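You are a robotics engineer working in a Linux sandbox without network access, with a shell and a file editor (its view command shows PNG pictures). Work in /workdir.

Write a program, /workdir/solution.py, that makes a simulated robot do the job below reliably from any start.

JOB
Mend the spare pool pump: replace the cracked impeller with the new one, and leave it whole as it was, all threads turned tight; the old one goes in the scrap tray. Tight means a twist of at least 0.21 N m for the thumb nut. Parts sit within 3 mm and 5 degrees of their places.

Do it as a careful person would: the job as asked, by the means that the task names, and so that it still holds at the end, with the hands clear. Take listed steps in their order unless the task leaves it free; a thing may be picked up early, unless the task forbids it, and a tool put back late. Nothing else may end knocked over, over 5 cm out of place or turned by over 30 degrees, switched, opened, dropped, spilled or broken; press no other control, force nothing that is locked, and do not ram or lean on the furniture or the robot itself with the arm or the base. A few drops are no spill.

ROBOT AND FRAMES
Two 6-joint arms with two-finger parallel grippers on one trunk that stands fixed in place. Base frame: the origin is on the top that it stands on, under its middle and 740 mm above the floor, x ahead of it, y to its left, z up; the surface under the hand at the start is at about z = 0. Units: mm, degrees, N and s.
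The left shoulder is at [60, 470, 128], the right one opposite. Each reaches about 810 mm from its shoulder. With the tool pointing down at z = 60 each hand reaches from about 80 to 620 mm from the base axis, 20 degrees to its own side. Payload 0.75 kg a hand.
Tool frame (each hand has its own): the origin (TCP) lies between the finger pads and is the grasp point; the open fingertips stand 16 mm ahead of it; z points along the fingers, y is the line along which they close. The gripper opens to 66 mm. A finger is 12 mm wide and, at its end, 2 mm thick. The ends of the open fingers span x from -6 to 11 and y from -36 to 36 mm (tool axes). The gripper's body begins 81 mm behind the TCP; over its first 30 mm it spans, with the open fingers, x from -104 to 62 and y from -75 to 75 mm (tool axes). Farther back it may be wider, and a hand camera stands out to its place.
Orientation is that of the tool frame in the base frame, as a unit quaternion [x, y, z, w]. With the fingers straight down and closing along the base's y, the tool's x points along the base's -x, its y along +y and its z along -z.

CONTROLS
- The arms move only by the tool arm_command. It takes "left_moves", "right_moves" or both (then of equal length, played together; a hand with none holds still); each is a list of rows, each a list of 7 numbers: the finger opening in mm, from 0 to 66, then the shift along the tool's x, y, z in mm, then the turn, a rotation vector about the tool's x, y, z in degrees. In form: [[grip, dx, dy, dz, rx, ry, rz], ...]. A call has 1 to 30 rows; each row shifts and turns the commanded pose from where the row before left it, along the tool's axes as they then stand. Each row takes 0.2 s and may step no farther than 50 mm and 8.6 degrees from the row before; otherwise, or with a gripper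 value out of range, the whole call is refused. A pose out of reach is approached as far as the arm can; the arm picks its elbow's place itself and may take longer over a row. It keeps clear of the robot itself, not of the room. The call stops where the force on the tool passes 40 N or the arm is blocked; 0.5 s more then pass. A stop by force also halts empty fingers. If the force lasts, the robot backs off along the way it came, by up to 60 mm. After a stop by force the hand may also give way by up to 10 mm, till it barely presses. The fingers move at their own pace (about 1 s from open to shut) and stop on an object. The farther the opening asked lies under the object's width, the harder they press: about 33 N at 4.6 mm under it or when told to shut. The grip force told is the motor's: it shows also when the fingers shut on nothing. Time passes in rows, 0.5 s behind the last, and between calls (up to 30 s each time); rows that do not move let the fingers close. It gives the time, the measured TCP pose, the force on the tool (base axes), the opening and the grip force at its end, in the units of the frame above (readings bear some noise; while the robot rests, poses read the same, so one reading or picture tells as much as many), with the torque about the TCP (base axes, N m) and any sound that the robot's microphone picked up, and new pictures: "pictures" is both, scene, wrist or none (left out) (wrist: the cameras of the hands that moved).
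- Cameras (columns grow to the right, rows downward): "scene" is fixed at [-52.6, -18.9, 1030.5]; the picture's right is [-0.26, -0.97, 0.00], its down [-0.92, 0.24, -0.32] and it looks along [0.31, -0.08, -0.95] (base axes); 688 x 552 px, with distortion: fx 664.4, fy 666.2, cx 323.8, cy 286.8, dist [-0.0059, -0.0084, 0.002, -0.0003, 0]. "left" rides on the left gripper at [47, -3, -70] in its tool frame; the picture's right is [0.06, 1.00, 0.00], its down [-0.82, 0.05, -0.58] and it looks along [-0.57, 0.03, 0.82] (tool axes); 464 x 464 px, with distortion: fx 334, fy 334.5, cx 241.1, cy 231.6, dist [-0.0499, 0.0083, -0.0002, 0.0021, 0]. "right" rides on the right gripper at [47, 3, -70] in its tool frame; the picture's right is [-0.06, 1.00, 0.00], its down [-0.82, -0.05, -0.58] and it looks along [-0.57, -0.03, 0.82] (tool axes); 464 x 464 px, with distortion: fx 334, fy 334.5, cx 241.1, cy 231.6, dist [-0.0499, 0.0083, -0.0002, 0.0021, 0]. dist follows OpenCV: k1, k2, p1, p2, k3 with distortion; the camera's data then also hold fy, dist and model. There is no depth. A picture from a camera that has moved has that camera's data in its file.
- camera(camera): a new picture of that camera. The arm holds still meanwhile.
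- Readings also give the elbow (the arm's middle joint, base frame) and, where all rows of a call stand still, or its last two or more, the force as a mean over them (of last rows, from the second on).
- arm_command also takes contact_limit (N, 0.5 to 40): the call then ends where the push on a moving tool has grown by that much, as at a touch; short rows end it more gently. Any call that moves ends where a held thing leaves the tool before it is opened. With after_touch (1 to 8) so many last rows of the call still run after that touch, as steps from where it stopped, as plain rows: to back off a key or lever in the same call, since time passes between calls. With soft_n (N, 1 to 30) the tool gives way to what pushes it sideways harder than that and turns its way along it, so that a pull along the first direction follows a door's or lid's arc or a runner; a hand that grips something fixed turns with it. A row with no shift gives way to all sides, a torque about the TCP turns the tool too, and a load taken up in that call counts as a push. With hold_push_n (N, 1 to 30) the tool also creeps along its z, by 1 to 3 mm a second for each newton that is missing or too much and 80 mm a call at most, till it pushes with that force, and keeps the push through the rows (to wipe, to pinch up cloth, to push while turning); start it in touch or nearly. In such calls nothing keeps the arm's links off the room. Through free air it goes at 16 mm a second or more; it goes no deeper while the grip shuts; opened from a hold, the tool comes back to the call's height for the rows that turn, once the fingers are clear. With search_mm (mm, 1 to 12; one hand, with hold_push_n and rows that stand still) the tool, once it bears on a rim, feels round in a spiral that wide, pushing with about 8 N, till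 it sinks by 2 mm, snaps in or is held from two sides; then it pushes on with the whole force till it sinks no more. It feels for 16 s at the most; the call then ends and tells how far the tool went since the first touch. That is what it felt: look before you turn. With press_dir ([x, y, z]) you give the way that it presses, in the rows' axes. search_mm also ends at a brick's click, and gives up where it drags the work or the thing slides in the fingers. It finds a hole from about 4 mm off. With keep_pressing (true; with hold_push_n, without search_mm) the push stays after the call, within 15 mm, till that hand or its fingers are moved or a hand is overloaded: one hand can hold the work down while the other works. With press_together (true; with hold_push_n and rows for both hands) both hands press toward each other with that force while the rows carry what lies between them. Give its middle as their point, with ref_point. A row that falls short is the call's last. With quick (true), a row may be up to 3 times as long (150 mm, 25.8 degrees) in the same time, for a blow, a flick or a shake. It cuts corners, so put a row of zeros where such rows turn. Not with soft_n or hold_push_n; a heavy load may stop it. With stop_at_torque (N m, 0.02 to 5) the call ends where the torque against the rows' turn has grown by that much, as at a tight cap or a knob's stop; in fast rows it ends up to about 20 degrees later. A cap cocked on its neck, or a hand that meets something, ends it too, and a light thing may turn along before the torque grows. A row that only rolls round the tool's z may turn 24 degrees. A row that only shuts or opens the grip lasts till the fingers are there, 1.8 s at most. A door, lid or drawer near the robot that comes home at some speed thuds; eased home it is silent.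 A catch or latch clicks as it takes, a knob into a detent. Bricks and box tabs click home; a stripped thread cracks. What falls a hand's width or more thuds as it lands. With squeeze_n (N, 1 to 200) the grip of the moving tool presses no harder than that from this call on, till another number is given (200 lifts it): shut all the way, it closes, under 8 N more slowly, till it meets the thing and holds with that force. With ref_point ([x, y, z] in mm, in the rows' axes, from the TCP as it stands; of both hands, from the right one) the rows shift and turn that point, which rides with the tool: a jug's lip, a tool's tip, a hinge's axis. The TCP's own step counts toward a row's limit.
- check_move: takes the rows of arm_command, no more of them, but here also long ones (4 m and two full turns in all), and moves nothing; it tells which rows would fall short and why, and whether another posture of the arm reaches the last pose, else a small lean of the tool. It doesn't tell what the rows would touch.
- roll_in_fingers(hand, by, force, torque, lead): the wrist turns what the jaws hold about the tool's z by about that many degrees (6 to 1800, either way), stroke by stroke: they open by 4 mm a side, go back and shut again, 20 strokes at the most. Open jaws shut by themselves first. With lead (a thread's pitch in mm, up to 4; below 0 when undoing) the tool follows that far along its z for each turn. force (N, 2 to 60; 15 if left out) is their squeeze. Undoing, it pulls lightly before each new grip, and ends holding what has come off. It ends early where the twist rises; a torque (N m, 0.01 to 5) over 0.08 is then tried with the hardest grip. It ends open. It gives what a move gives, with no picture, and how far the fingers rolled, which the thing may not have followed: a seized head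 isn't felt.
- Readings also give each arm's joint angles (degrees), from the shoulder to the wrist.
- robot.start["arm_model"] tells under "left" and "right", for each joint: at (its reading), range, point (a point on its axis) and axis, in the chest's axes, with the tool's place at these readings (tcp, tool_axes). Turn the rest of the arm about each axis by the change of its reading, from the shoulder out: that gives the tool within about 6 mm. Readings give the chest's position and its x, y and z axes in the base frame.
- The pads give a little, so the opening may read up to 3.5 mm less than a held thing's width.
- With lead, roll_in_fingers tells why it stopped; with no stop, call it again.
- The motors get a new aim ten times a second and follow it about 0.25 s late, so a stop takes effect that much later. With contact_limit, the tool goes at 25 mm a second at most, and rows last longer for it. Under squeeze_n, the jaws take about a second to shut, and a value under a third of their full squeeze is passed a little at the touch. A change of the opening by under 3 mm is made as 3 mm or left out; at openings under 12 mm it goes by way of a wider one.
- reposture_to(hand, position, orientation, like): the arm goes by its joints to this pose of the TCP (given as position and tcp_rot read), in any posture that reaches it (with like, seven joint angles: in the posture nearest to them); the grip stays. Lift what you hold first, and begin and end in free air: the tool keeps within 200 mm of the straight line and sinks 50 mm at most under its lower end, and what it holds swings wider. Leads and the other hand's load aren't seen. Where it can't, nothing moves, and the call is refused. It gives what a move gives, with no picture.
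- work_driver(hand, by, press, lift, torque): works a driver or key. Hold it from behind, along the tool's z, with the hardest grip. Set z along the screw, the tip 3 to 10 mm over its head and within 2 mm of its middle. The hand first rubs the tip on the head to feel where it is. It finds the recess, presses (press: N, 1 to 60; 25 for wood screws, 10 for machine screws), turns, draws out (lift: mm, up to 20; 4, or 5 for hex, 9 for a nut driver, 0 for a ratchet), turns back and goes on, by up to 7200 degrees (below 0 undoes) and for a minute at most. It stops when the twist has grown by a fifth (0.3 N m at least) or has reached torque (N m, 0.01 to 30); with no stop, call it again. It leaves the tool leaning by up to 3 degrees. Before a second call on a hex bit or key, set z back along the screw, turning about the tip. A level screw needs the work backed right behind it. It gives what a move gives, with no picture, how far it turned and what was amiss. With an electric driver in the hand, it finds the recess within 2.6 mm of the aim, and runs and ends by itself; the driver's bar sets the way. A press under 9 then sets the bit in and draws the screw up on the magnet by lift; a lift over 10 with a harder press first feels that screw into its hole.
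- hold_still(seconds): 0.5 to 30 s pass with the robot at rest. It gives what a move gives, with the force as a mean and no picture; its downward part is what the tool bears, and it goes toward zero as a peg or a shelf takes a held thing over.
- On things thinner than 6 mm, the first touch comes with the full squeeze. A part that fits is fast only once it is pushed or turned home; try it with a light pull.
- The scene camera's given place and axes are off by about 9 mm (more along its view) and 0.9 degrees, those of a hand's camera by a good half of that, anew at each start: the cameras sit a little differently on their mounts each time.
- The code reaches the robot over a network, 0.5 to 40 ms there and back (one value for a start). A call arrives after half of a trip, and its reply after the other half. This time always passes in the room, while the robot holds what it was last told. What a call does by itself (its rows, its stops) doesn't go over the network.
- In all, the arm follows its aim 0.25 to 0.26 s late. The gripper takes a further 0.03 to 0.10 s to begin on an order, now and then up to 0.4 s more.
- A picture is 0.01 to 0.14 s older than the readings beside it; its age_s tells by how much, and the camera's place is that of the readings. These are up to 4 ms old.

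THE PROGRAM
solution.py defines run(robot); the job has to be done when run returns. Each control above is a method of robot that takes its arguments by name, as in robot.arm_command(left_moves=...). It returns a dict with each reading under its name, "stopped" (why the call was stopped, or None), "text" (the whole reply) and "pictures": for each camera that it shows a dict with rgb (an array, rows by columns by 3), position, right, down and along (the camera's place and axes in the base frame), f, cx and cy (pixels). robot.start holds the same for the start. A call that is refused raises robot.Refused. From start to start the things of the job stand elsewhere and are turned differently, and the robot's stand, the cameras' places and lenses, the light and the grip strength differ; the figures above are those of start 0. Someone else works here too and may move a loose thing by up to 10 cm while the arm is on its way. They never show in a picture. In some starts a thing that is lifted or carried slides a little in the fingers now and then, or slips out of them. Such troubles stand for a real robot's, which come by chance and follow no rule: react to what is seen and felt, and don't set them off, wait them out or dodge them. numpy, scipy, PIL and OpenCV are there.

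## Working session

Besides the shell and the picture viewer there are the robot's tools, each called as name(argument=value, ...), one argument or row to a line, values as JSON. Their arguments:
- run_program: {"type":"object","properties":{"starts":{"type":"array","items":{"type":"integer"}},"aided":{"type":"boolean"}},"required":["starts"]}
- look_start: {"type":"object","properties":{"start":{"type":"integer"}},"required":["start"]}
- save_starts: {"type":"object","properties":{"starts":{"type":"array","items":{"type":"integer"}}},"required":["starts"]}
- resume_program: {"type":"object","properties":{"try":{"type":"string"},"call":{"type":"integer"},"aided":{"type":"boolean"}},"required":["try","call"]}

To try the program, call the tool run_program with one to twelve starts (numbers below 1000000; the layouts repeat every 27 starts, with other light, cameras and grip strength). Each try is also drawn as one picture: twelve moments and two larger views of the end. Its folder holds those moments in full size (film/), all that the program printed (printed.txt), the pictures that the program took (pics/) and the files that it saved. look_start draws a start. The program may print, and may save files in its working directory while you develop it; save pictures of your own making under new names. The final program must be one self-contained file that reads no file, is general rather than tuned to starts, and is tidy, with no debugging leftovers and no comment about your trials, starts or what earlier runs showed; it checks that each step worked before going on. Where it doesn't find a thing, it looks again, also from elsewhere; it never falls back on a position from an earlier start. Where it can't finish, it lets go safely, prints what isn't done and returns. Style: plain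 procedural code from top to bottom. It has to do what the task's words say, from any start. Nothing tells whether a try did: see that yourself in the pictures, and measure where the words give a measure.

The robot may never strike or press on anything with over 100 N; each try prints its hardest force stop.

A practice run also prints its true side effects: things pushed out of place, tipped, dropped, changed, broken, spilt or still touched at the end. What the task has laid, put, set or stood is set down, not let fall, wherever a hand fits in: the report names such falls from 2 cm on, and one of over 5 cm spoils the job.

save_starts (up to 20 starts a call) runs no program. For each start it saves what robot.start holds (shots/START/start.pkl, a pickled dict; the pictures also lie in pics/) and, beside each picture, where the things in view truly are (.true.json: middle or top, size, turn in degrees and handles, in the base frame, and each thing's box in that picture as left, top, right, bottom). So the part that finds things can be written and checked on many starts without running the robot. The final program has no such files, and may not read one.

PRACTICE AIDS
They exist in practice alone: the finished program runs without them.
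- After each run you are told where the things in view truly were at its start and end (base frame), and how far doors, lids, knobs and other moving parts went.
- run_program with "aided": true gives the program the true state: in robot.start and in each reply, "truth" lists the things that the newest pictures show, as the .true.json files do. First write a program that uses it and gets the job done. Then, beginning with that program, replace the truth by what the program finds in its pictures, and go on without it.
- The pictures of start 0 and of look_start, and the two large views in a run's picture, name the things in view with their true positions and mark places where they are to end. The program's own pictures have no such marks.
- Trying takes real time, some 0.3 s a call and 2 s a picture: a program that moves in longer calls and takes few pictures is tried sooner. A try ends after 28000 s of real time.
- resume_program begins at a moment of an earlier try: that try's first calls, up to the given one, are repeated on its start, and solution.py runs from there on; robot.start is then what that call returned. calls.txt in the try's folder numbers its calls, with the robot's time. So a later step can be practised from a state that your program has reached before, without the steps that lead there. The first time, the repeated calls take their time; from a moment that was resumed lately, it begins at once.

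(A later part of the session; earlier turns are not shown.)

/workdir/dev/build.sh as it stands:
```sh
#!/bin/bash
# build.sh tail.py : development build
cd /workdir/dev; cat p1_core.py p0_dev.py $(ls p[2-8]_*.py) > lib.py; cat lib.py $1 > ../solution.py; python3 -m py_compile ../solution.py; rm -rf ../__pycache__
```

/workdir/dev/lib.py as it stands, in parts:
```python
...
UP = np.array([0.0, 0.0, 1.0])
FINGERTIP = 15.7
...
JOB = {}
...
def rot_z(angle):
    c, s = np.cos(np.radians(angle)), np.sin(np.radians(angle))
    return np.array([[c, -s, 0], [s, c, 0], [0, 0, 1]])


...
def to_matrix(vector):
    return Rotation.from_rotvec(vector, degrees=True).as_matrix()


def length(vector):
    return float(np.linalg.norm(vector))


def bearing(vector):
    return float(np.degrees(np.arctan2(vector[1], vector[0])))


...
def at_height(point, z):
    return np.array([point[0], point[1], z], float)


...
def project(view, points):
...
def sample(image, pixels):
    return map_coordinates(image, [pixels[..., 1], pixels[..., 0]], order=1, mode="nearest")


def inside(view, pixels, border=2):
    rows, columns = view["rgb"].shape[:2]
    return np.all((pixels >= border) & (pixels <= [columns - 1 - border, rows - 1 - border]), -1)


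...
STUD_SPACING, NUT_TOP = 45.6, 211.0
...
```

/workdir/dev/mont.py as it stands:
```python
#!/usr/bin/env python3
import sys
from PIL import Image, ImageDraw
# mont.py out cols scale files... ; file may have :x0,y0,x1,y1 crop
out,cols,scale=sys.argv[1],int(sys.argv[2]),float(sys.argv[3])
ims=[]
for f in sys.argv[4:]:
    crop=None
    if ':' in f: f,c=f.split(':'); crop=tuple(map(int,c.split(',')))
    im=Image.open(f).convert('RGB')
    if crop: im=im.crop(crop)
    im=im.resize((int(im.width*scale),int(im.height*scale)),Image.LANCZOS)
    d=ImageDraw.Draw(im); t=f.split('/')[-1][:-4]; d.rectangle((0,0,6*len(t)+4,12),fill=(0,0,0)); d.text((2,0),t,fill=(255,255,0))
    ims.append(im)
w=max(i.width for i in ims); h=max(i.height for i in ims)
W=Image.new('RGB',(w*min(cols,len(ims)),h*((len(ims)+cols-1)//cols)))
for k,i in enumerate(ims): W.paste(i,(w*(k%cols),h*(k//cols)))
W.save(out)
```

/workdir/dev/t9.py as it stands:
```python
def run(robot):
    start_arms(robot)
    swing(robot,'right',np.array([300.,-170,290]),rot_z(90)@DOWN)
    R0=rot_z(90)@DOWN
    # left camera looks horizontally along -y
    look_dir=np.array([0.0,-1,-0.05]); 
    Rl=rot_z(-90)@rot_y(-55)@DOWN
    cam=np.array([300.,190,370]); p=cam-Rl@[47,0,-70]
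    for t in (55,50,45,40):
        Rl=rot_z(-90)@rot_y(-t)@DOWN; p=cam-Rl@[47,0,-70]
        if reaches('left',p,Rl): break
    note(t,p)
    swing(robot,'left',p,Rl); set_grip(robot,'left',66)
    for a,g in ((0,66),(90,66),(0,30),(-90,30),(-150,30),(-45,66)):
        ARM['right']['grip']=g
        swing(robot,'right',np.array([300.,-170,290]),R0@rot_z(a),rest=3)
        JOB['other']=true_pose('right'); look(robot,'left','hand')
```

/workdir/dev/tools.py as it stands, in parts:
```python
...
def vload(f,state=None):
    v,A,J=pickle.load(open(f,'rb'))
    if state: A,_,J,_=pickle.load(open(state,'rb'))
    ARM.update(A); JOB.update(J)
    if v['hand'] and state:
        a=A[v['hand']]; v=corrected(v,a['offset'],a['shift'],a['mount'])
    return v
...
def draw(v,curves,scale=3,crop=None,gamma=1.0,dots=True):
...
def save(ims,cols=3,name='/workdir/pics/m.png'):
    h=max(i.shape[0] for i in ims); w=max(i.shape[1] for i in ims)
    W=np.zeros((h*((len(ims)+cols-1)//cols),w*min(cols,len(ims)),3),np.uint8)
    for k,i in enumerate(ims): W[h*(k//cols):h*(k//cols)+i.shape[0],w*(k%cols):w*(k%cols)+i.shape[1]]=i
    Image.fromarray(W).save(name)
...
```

View /workdir/pics/m.png

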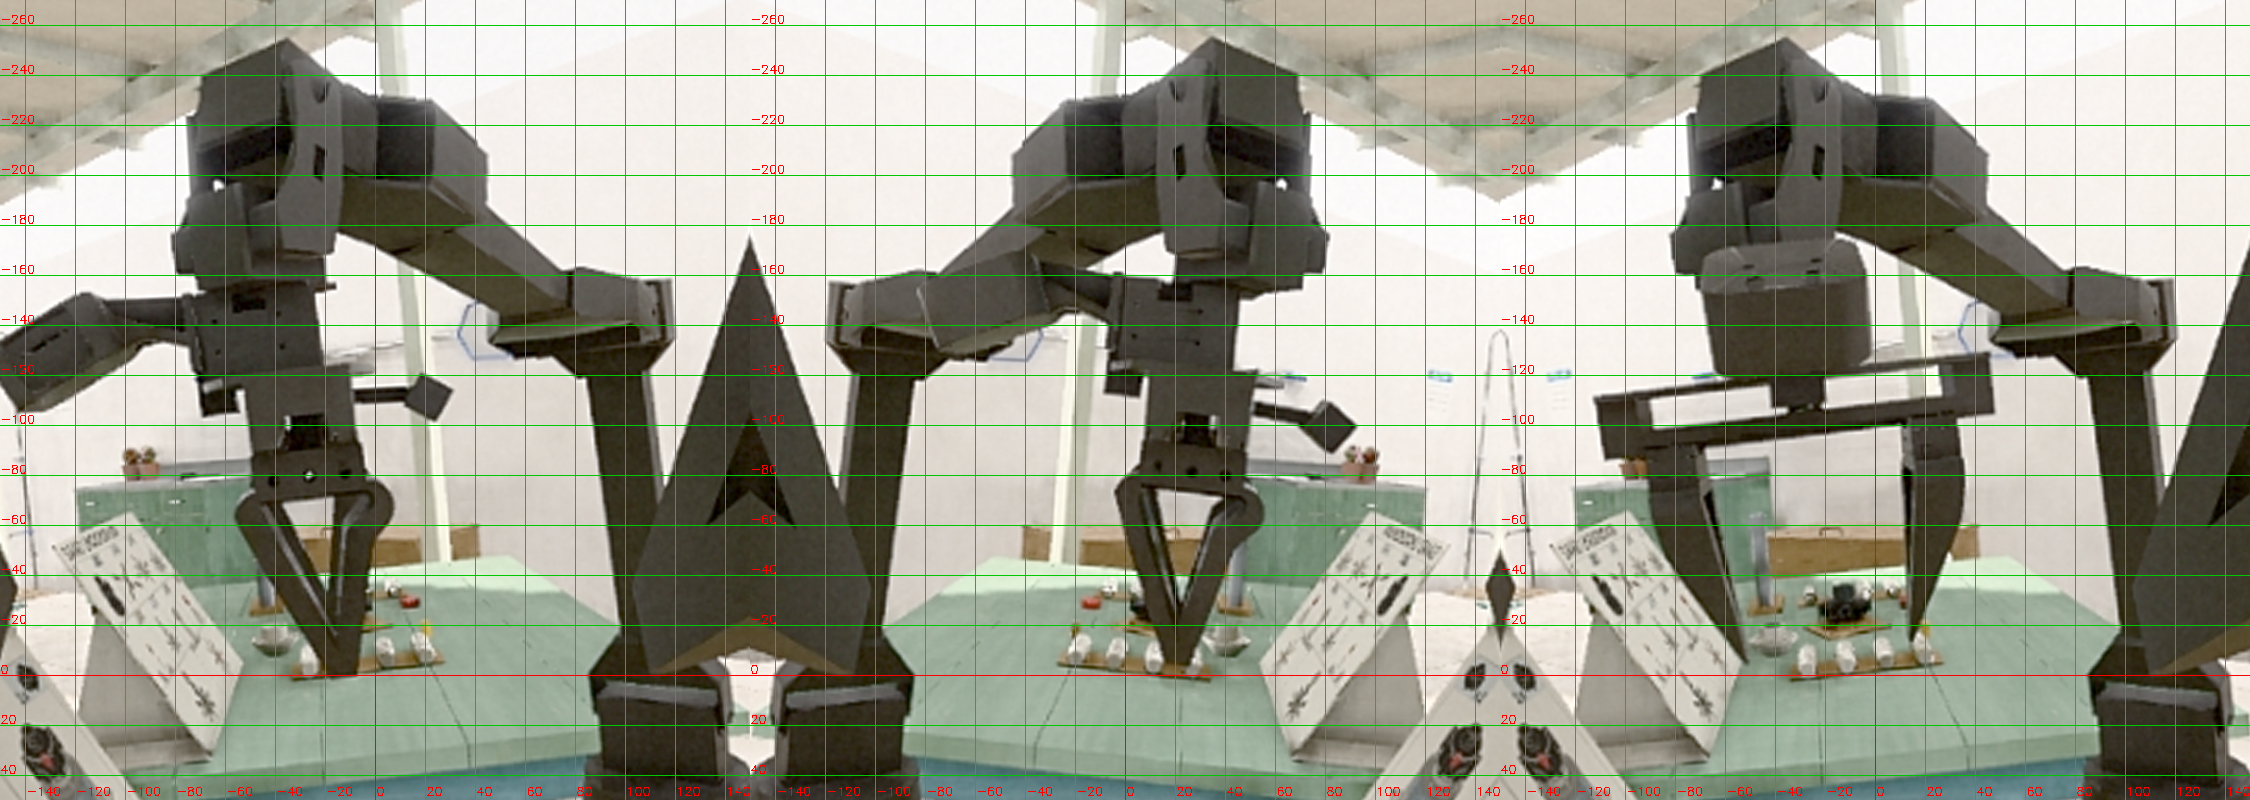

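```bash
cd /workdir; cat >> dev/tools.py <<'E'
def rect(v,c,yaw,z,half=50,res=0.125,gamma=0.7,grid=10):
    u,w=np.meshgrid(np.arange(-half,half,res),-np.arange(-half,half,res))
    P=at_height(c,z)+np.stack([u,w,0*u],-1)@rot_z(yaw).T
    uv=project(v,P).astype(np.float32)
    im=cv2.remap((255*(v['rgb']/255.)**gamma).astype(np.uint8),uv[...,0],uv[...,1],cv2.INTER_CUBIC)
    if grid:
        for a in np.arange(-(half//grid)*grid,half,grid):
            for b in np.arange(-(half//grid)*grid,half,grid):
                cv2.drawMarker(im,(int((a+half)/res),int((half-b)/res)),(0,255,0) if a and b else (255,0,0),cv2.MARKER_CROSS,5)
    return im
E
python3 - <<'E'
import sys; sys.path.insert(0,'dev')
from tools import *
vs=[vload(f) for f in sorted(glob.glob('runs/016_start0/views/*impeller*'))]; c=JOB['pump']; y=JOB['yaw']
# find vane height by agreement between views
for z in np.arange(152,158,0.5):
    R=[rect(v,c,y,z,40,0.25,1,0).astype(float).mean(2) for v in (vs[0],vs[1],vs[2],vs[4])]
    R=[gaussian_filter(r,1)-gaussian_filter(r,8) for r in R]
    u=np.hypot(*np.meshgrid(np.arange(-40,40,.25),np.arange(-40,40,.25))); m=(u>18)&(u<36)
    print(z,np.mean([np.corrcoef(R[i][m],R[j][m])[0,1] for i in range(4) for j in range(i)]))
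ims=[np.median([rect(v,c,y,155,45,0.125) for v in (vs[0],vs[1],vs[2],vs[4])],0).astype(np.uint8)]
vs=[vload(f) for f in sorted(glob.glob('runs/015_start0/views/*diffuser*'))]
ims.append(np.median([rect(v,c,y,165.5,50,0.139) for v in (vs[0],vs[1],vs[2],vs[4])],0).astype(np.uint8))
vs=[vload(f) for f in sorted(glob.glob('runs/012_start0/views/*housing*'))]
ims.append(rect(vs[2],c,y,192,90,0.25,0.45))
ims.append(rect(vs[0],c,y,192,90,0.25,0.45))
ims.append(rect(vs[2],c,y,165,90,0.25,0.45))
ims.append(rect(vs[0],c,y,165,90,0.25,0.45))
save(ims,3)
E
```

```text
152.0 0.31089431809732354
152.5 0.41060537462105223
153.0 0.516158229375043
153.5 0.614021971020488
154.0 0.6687628344839815
154.5 0.6473525971331505
155.0 0.5592288184513533
155.5 0.4438907811412929
156.0 0.3273415442496901
156.5 0.21645862222484716
157.0 0.11946882434046457
157.5 0.048463865854182005
```

View /workdir/pics/m.png

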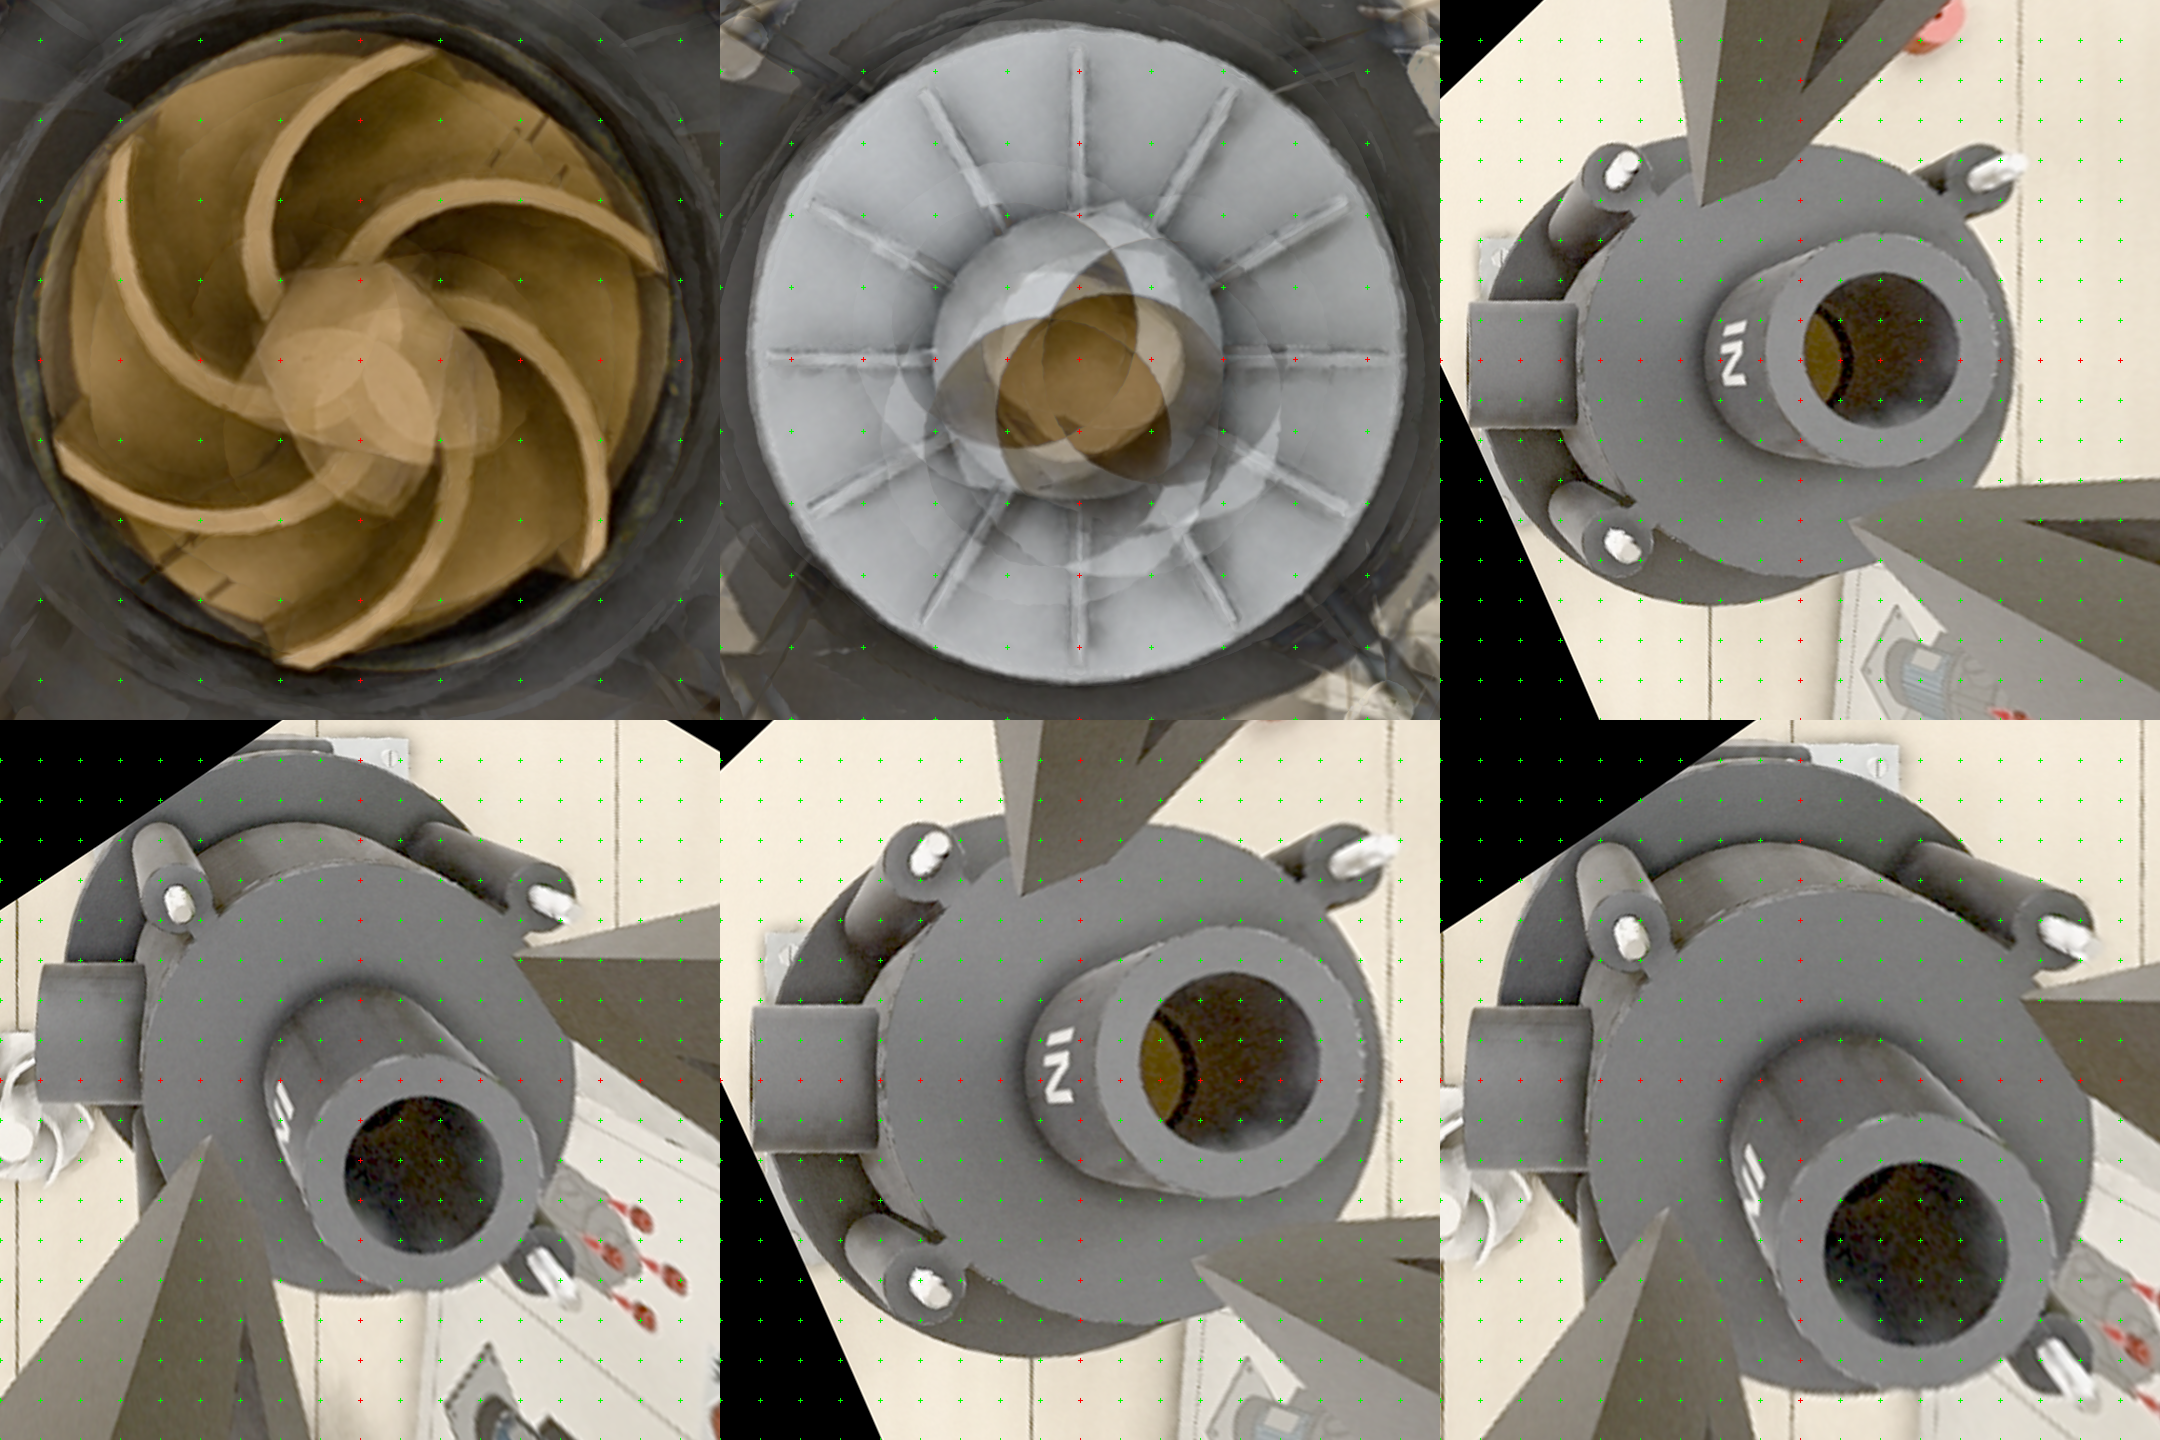

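```bash
cd /workdir; ls shots/0/pics; python3 dev/mont.py pics/m.png 6 0.5 $(for s in $(seq 0 26); do ls shots/$s/pics/*scene.png; done)
```

```text
000_left.json
000_left.png
000_left.true.json
000_right.json
000_right.png
000_right.true.json
000_scene.json
000_scene.png
000_scene.true.json
```

View /workdir/pics/m.png

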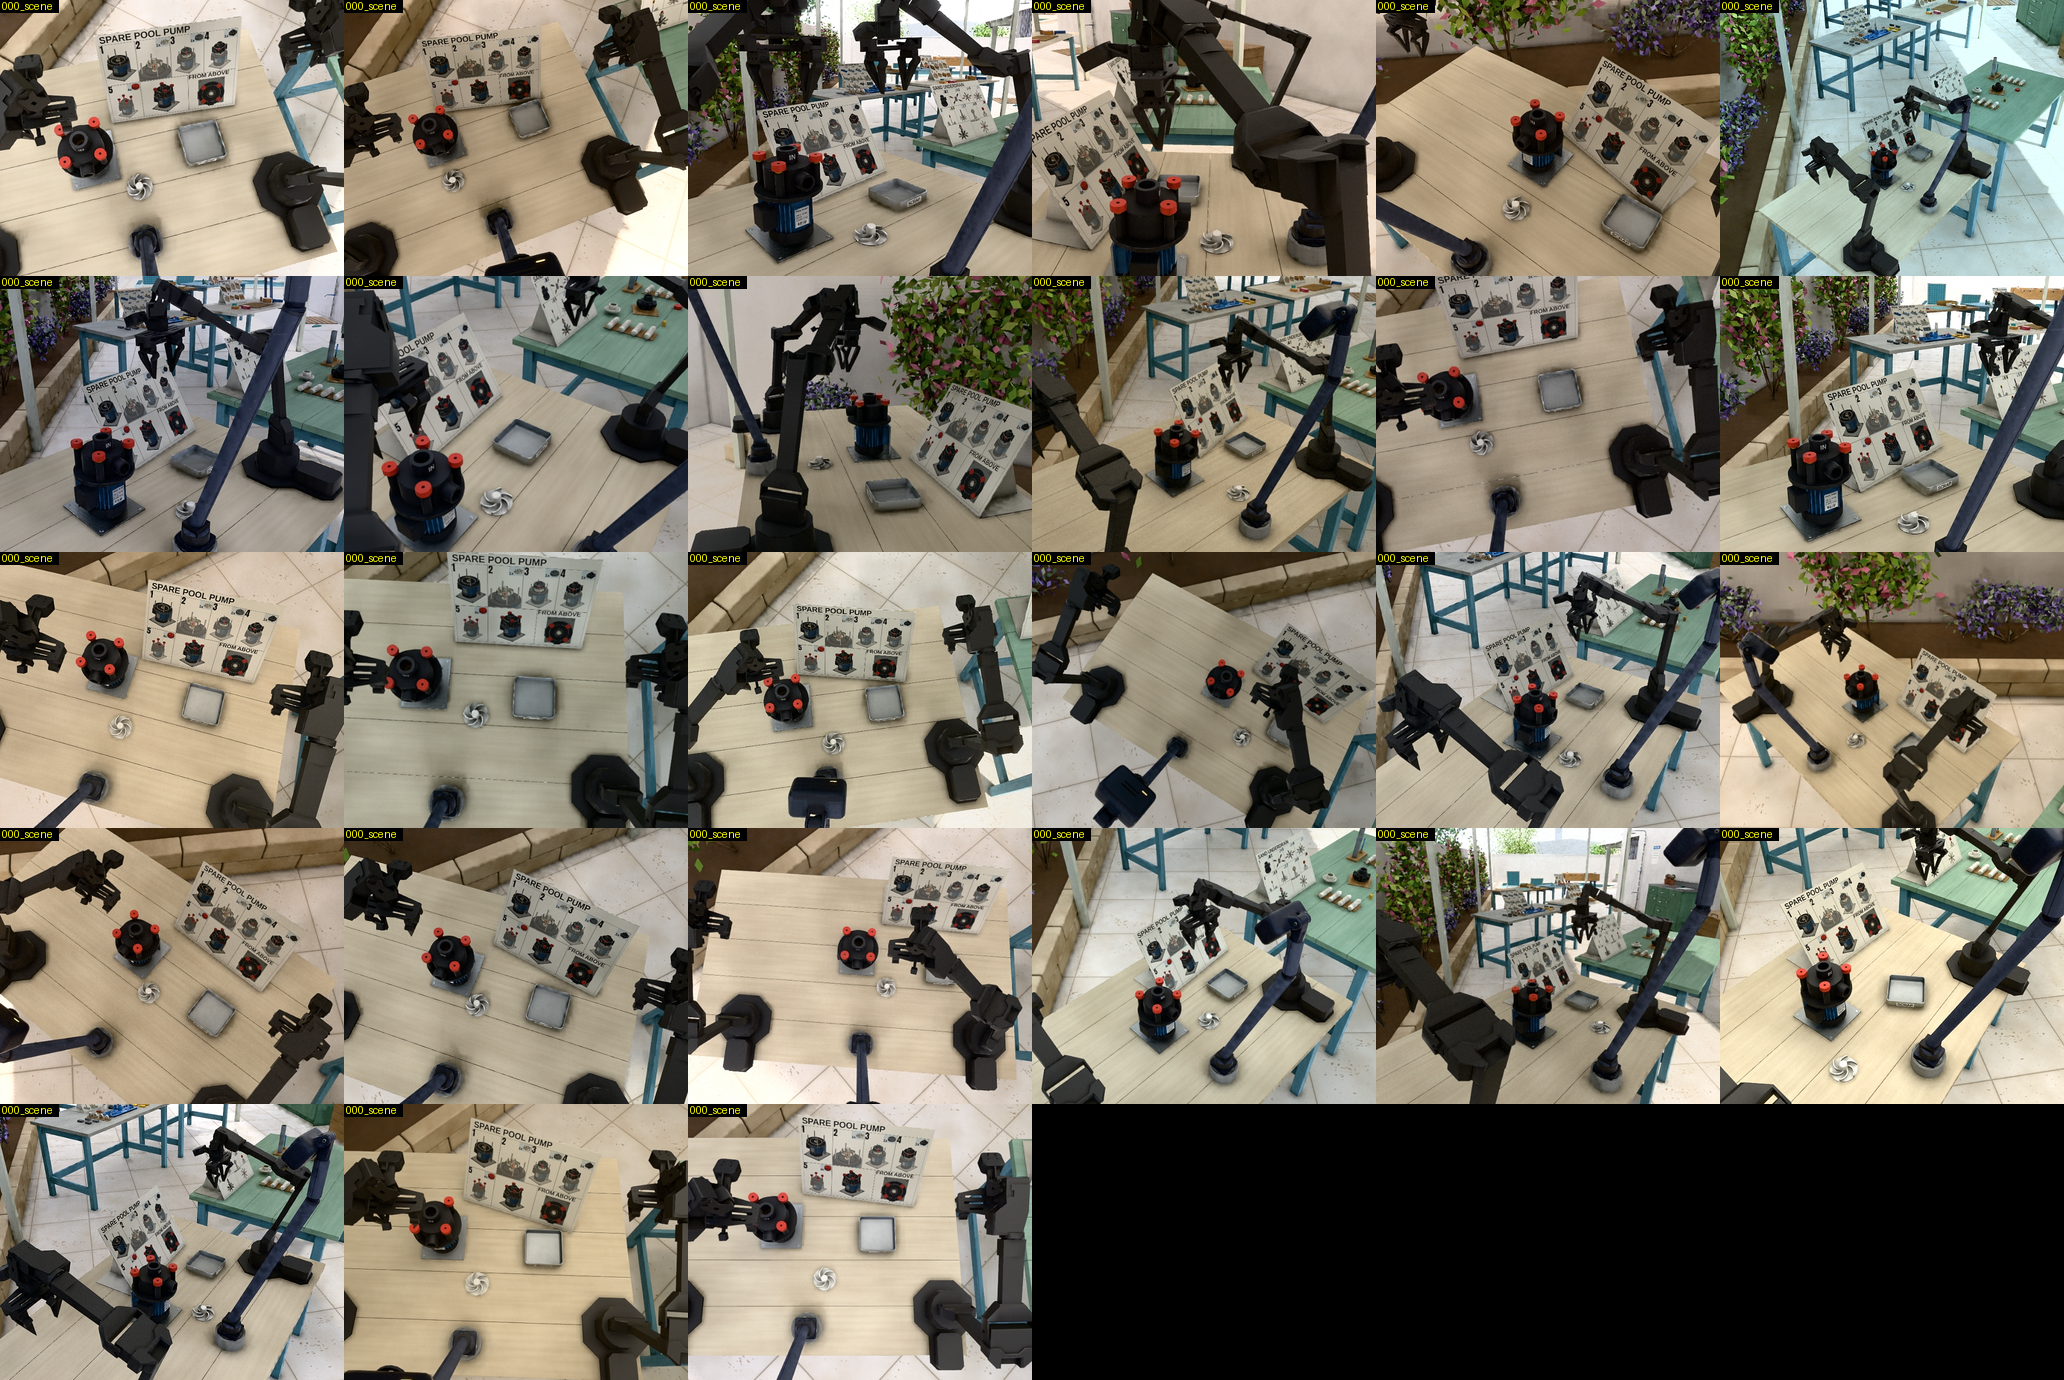

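```bash
cd /workdir/dev; git init -q . 2>/dev/null; mkdir -p old; mv p3_moves.py old/; cat > p3_parts.py <<'E'

# ---------------------------------------------------------------- the parts and how they are seen

def ring(radius, z, centre=(0, 0), start=0, end=360):
    angles = np.radians(np.linspace(start, end, int(max(radius * (end - start) / 150, 14)), endpoint=False))
    return at_height(centre, z) + radius * np.c_[np.cos(angles), np.sin(angles), 0 * angles]


def line(start, end):
    return np.linspace(start, end, int(length(np.subtract(end, start)) / 3) + 2)


def vane_edge(side):
    radii = np.linspace(15, 37.5, 13)
    angles = np.radians(VANE[0] - VANE[1] * (radii - 25))
    middle = np.c_[radii * np.cos(angles), radii * np.sin(angles), np.full(len(radii), 12.0)]
    normal = np.cross(np.gradient(middle, axis=0), UP)
    return middle + VANE[2] * side * normal / np.linalg.norm(normal, axis=1, keepdims=True)


def repeated(curves, count):
    return [curve @ rot_z(360 * i / count).T for i in range(count) for curve in curves]


def shape(curves, solids, period, grip=0.0, width=0.0):
    """A kind of part, from its foot's middle: edges, upright cylinders (x, y, radius, top), the turn after
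    which it looks the same, and the height and width of its hold."""
    tangents = np.concatenate([np.gradient(curve, axis=0, edge_order=2) for curve in curves])
    solids = np.array(solids, float)
    return {"points": np.concatenate(curves), "tangents": tangents / np.linalg.norm(tangents, axis=1, keepdims=True),
            "solids": solids, "period": period, "grip": grip, "width": width, "height": solids[:, 3].max(),
            "radius": (np.hypot(solids[:, 0], solids[:, 1]) + solids[:, 2]).max()}


VANE = [118.0, 2.68, 1.5]
BOSSES = STUD_SPACING * np.array([[-1, 1], [1, 1], [1, -1], [-1, -1]])
NUT = shape([ring(14.9, 19, end=180), ring(14.9, 19, start=180), ring(3, 19)], [(0, 0, 15, 19)], 0, 13, 30)
IMPELLER = shape([ring(10, 31), ring(12, 29), ring(40, 3)] + repeated([vane_edge(-1), vane_edge(1)], 6),
                 [(0, 0, 40, 3), (0, 0, 12, 29)], 60, 23.7, 24)
DIFFUSER = shape([ring(15, 46), ring(20, 46), ring(46, 25.4)]
                 + repeated([line((25, side, 27.4), (42, side, 27.4)) for side in (-0.75, 0.75)], 12),
                 [(0, 0, 46, 25.4), (0, 0, 20, 46)], 30, 39, 40)
HOUSING = shape([ring(16, 86), ring(24, 86)] + [line((-60, side, 30), (-80, side, 30)) for side in (-17, 17)]
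                + repeated([ring(54.2, 54, start=-34, end=36), ring(3.75, 54, BOSSES[1]),
                            ring(8, 54, BOSSES[1], -80, 170)], 4),
                [(0, 0, 54, 54), (0, 0, 24, 86), (-66, 0, 16, 30)] + [(x, y, 8, 54) for x, y in BOSSES], 360, 67, 48)
TRAY = shape(repeated([line((half, -52, 30), (half, 52, 30)) for half in (62, 65)], 4), [(0, 0, 90, 0)], 90)


def tones(view):
    """The picture with its dark tones stretched."""
    return np.sqrt(view["rgb"].astype(np.float32) + 6)


def behind_fingers(view, points):
    """Which points the hand's own fingers hide or touch in the picture."""
    camera = (view["at"] - view["tcp"]) @ view["tool"]
    ray = (points - view["at"]) @ view["tool"]
    hidden = np.zeros(points.shape[:-1], bool)
    for back in (-1, 2, 6, 11, 17, 24, 32, 41, 50, 60):
        share = (FINGERTIP - back - camera[2]) / np.maximum(ray[..., 2], 1e-3)
        x, y = camera[0] + share * ray[..., 0], np.abs(camera[1] + share * ray[..., 1]) - view["opening"] / 2
        hidden |= (share < 1.05) & (y > -1) & (y < 5 + 0.36 * back) & (x > -3.5 - 0.36 * back) & (x < 11 + 0.4 * back)
    return hidden


def in_sight(view, kind, at, rot):
    """Which of a part's edge points the picture shows."""
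    points = at + kind["points"] @ rot.T
    seen = inside(view, project(view, points), 5) & ~behind_fingers(view, points)
    ray = (view["at"] - at) @ rot - kind["points"]
    for x, y, radius, top in kind["solids"]:
        rise = (top - kind["points"][:, 2]) / ray[:, 2]
        nearest = np.sum(([x, y] - kind["points"][:, :2]) * ray[:, :2], 1) / (np.sum(ray[:, :2] ** 2, 1) + 1e-9)
        passing = kind["points"][:, :2] + np.clip(nearest, 0, np.maximum(rise, 0))[:, None] * ray[:, :2] - [x, y]
        seen &= (rise < 1e-4) | (np.linalg.norm(passing, axis=1) > radius - 0.1)
    return seen


def flattened(view, image, at, rot, half, cell):
    """The image as it lies on a square round a point, with the mask of what the picture shows of it."""
    steps = cell * np.arange(-half, half + 1)
    points = at + steps[None, :, None] * rot[:, 0] + steps[:, None, None] * rot[:, 1]
    pixels = project(view, points).astype(np.float32)
    coarse = points[::4, ::4]
    ahead = (coarse - view["at"]) @ view["rot"][:, 2] > 0.6 * np.linalg.norm(coarse - view["at"], axis=2)
    clear = np.repeat(np.repeat(ahead & ~behind_fingers(view, coarse), 4, 0), 4, 1)[:len(steps), :len(steps)]
    return cv2.remap(image, pixels[..., 0], pixels[..., 1], cv2.INTER_LINEAR), clear & inside(view, pixels)


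def match(view, kind, at, rot, within, turns):
    """Slides and turns a part's outline in its plane; gives the best agreement (0 to 1), place and rotation."""
    cell = 1.0 if within < 40 else 1.4
    size, span = int(kind["radius"] / cell) + 3, int(within / cell)
    blur = 0.45 * cell * view["lens"][0, 0] / length(at + rot[:, 2] * kind["height"] - view["at"])
    image, scores = cv2.GaussianBlur(tones(view), (0, 0), max(blur, 0.5)), np.zeros((len(turns), 2 * span + 1, 2 * span + 1))
    for z in np.unique(kind["points"][:, 2]):
        flat, clear = flattened(view, image, at + z * rot[:, 2], rot, size + span, cell)
        dy, dx = np.gradient(flat, axis=(0, 1))
        weight = clear / ((dx * dx + dy * dy).sum(2) + 0.06)
        fields = [cv2.GaussianBlur(field.sum(2) * weight.astype(np.float32), (0, 0), 0.5)
                  for field in (dy * dy - dx * dx, -2 * dx * dy)]
        level = kind["points"][:, 2] == z
        for score, turn in zip(scores, turns):
            spots = np.round(kind["points"][level] @ rot_z(turn).T / cell).astype(int) + size
            angles = 2 * (np.arctan2(kind["tangents"][level, 1], kind["tangents"][level, 0]) + np.radians(turn))
            for field, share in zip(fields, (np.cos(angles), np.sin(angles))):
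                pattern = np.zeros((2 * size + 1, 2 * size + 1), np.float32)
                np.add.at(pattern, (spots[:, 1], spots[:, 0]), share)
                score += cv2.matchTemplate(field, pattern, cv2.TM_CCORR)
    turn, row, column = np.unravel_index(scores.argmax(), scores.shape)
    return (scores.max() / len(kind["points"]), at + cell * rot @ [column - span, row - span, 0],
            rot @ rot_z(turns[turn]))


def edge_gaps(view, image, kind, at, rot, window):
    """For the edge points in sight: the nearest edge in the picture, the way across it and its strength."""
    seen = np.flatnonzero(in_sight(view, kind, at, rot))
    points = at + kind["points"][seen] @ rot.T
    pixels = project(view, points)
    along = project(view, points + 0.1 * kind["tangents"][seen] @ rot.T) - pixels
    across = along[:, ::-1] * [1, -1] / np.linalg.norm(along, axis=1, keepdims=True)
    steps = np.arange(-2 * window - 1, 2 * window + 1.01, 0.5)
    probes = pixels[:, None] + steps[:, None] * across[:, None]
    slope = np.linalg.norm([np.gradient(sample(image[..., c], probes), 0.5, axis=1) for c in range(3)], axis=0)
    before, here, after = slope[:, :-2], slope[:, 1:-1], slope[:, 2:]
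    merit = np.where((here >= before) & (here > after), np.sqrt(here) * np.exp(-0.5 * (steps[1:-1] / window) ** 2), 0)
    best = np.arange(len(seen)), merit.argmax(1)
    offset = steps[1:-1][best[1]] + 0.25 * (after[best] - before[best]) / np.maximum(
        2 * here[best] - before[best] - after[best], 1e-6)
    strength = np.where(merit[best] > 0, here[best] ** 2 / (here[best] ** 2 + 0.04), 0)
    return seen, pixels + np.clip(offset, steps[0], steps[-1])[:, None] * across, across, strength


def refine(view, kind, at, rot, axes, spread):
    """Fits a part's pose to the picture's edges. It may shift along and turn about the axes by about spread;
    also gives the share of its outline in sight that lies on edges."""
    image, x = cv2.GaussianBlur(tones(view), (0, 0), 0.8), np.zeros(6)
    pivot = at + kind["grip"] * rot[:, 2]
    per_mm = view["lens"][0, 0] / length(pivot - view["at"])

    def pose(x):
        turned = to_matrix(axes @ x[3:]) @ rot
        return pivot + axes @ x[:3] - kind["grip"] * turned[:, 2], turned

    def gaps(x, seen, edges, across):
        moved, turned = pose(x)
        return np.sum((project(view, moved + kind["points"][seen] @ turned.T) - edges) * across, 1)

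    def misses(x, seen, edges, across, strength):
        return np.r_[gaps(x, seen, edges, across) * strength, x / spread]

    for window in (1.2, 1.0, 0.7, 0.5, 0.4):
        found = edge_gaps(view, image, kind, *pose(x), max(window * per_mm, 1.0))
        if len(found[0]) < 12:
            return at, rot, 0.0
        x = least_squares(misses, x, args=found, loss="cauchy", f_scale=max(0.4 * window * per_mm, 0.5),
                          x_scale=np.minimum(spread, 1), max_nfev=8).x
    return *pose(x), float(np.mean((np.abs(gaps(x, *found[:3])) < max(0.35 * per_mm, 0.8)) * found[3]))
E
./build.sh t9.py; cd ..; cat >> dev/tools.py <<'E'
def overlay(v,kind,at,rot,scale=2,gamma=0.7):
    s=in_sight(v,kind,at,rot); P=at+kind['points']@rot.T
    return draw(v,[P[s],P[:0],P[:0],P[~s]],scale,gamma=gamma)
def ang(rot): return bearing(rot[:,0])
def tiltv(rot): return np.degrees(rot[:2,2])
E
python3 - <<'E'
import sys,time; sys.path.insert(0,'dev')
from tools import *
ims=[]
def go(pat,kind,at,within=15,n=99):
    for f in sorted(glob.glob(pat))[:n]:
        v=vload(f); t=time.time()
        at0=at(v) if callable(at) else at
        per=kind['period']
        s,a,r=match(v,kind,np.array(at0,float),np.eye(3),within,np.arange(0,per,3.) if per else [0]); t1=time.time()
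        a2,r2,q=refine(v,kind,a,r,np.eye(3),np.array([5,5,3,.3,.3,5]))
        print(f.split('/')[-1],'s %.2f'%s,a,ang(r).__round__(1),'->',a2,round(ang(r2),2),tiltv(r2),'q %.2f'%q,'t %.2f %.2f'%(t1-t,time.time()-t1))
    ims.append(overlay(v,kind,a2,r2,1.5))
c=[281.12,112.16]
go('runs/016_start0/views/*impeller*',IMPELLER,c+[142]); go('runs/016_start0/views/*above*',IMPELLER,c+[142]); go('runs/017_start0/views/*gripped*',IMPELLER,c+[142])
go('runs/015_start0/views/*diffuser*',DIFFUSER,c+[138]); go('runs/016_start0/views/*gripped*',DIFFUSER,c+[138]); go('runs/016_start0/views/*parked*',DIFFUSER,[425,210,0])
go('runs/012_start0/views/*housing*',HOUSING,c+[138]); go('runs/015_start0/views/*gripped*',HOUSING,c+[138]); go('runs/015_start0/views/*parked*',HOUSING,[290,330,0])
go('runs/012_start0/views/*parked*',NUT,lambda v:at_height(v['tcp'],0))
go('runs/017_start0/views/0297*',IMPELLER,[170,-10,0],130); go('runs/017_start0/views/0299*',TRAY,[257,-244,0],130)
save(ims,4)
E
```

```text
0248_impeller.pkl s 0.75 [281.12 112.16 142.  ] 0.0 -> [280.68 112.56 142.59] -1.07 [ 0.01 -0.02] q 0.69 t 0.12 0.03
0250_impeller.pkl s 0.73 [281.12 113.16 142.  ] 0.0 -> [280.77 113.27 142.88] -1.2 [-0.03  0.01] q 0.65 t 0.11 0.03
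0252_impeller.pkl s 0.76 [281.12 113.16 142.  ] 0.0 -> [280.22 112.7  143.17] -1.21 [0.31 0.07] q 0.66 t 0.11 0.03
0254_impeller.pkl s 0.52 [281.12 112.16 142.  ] 0.0 -> [280.43 113.2  142.83] -0.76 [ 0.21 -0.03] q 0.65 t 0.11 0.03
0256_impeller.pkl s 0.78 [281.12 113.16 142.  ] 0.0 -> [281.06 112.55 142.86] -1.12 [-0.16  0.11] q 0.71 t 0.11 0.04
0259_above.pkl s 0.59 [281.12 113.16 142.  ] 0.0 -> [280.58 112.61 142.25] -0.92 [0.65 0.04] q 0.74 t 0.11 0.03
0262_gripped.pkl s 0.41 [280.12 112.16 142.  ] 0.0 -> [280.51 112.62 142.39] -0.74 [0.78 0.04] q 0.76 t 0.11 0.03
0212_diffuser.pkl s 0.61 [280.12 112.16 138.  ] 0.0 -> [280.68 112.45 138.19] 0.51 [-0.2   0.01] q 0.70 t 0.05 0.04
0214_diffuser.pkl s 0.64 [281.12 113.16 138.  ] 0.0 -> [280.82 112.58 138.19] 0.22 [-0.01  0.45] q 0.78 t 0.05 0.03
0216_diffuser.pkl s 0.67 [281.12 112.16 138.  ] 3.0 -> [280.97 112.52 138.23] 2.39 [-0.24  0.02] q 0.75 t 0.06 0.03
0218_diffuser.pkl s 0.48 [281.12 112.16 138.  ] 3.0 -> [280.62 112.91 138.82] 2.43 [ 0.24 -0.01] q 0.64 t 0.05 0.03
0220_diffuser.pkl s 0.66 [281.12 112.16 138.  ] 0.0 -> [280.82 112.87 138.3 ] 1.26 [-0.01  0.14] q 0.82 t 0.05 0.03
0227_gripped.pkl s 0.37 [280.12 113.16 138.  ] 3.0 -> [280.7  112.85 138.08] 1.98 [-0.1  -0.03] q 0.79 t 0.06 0.03
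0245_parked.pkl s 0.52 [423. 215.   0.] 0.0 -> [423.19 214.44  -0.11] 1.42 [-0.02 -0.07] q 0.75 t 0.05 0.03
0175_housing.pkl s 0.48 [281.12 112.16 138.  ] 3.0 -> [280.93 111.78 137.7 ] 2.82 [ 0.15 -0.05] q 0.66 t 0.94 0.04
0177_housing.pkl s 0.52 [281.12 112.16 138.  ] 3.0 -> [281.29 112.64 137.9 ] 2.01 [-0.11 -0.07] q 0.73 t 0.93 0.04
0179_housing.pkl s 0.56 [281.12 112.16 138.  ] 0.0 -> [280.78 112.37 137.57] 0.49 [ 0.44 -0.02] q 0.70 t 0.92 0.04
0185_gripped.pkl s 0.31 [281.12 112.16 138.  ] 0.0 -> [280.79 113.02 137.91] 0.84 [-0.01 -0.25] q 0.81 t 0.92 0.03
0209_parked.pkl s 0.50 [289. 333.   0.] -90.0 -> [288.36 333.     0.2 ] -88.93 [ 0.07 -0.15] q 0.77 t 0.92 0.03
0051_parked.pkl s 0.86 [380.24 303.27   0.  ] 0.0 -> [381.32 302.52  -2.63] -0.01 [ 0.02 -0.01] q 0.74 t 0.00 0.02
0085_parked.pkl s 0.86 [377.55 362.54   0.  ] 0.0 -> [377.84 361.89  -2.19] 0.01 [-0.01  0.  ] q 0.74 t 0.00 0.02
0141_parked.pkl s 0.87 [435.21 299.84   0.  ] 0.0 -> [436.2  299.19  -2.01] -0.01 [0.03 0.  ] q 0.76 t 0.00 0.02
0173_parked.pkl s 0.87 [440.43 362.53   0.  ] 0.0 -> [441.75 362.11  -2.72] 0.0 [ 0. -0.] q 0.78 t 0.00 0.02
0297_shaft.pkl s 0.22 [170.  -14.2   0. ] 18.0 -> [174.41 -10.19   6.86] 26.32 [0.06 0.03] q 0.55 t 0.10 0.03
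0299_shaft.pkl s 0.34 [ 128.2 -249.6    0. ] 0.0 -> [ 127.35 -250.     -0.04] 1.25 [-0.05 -0.03] q 0.40 t 0.08 0.03
```

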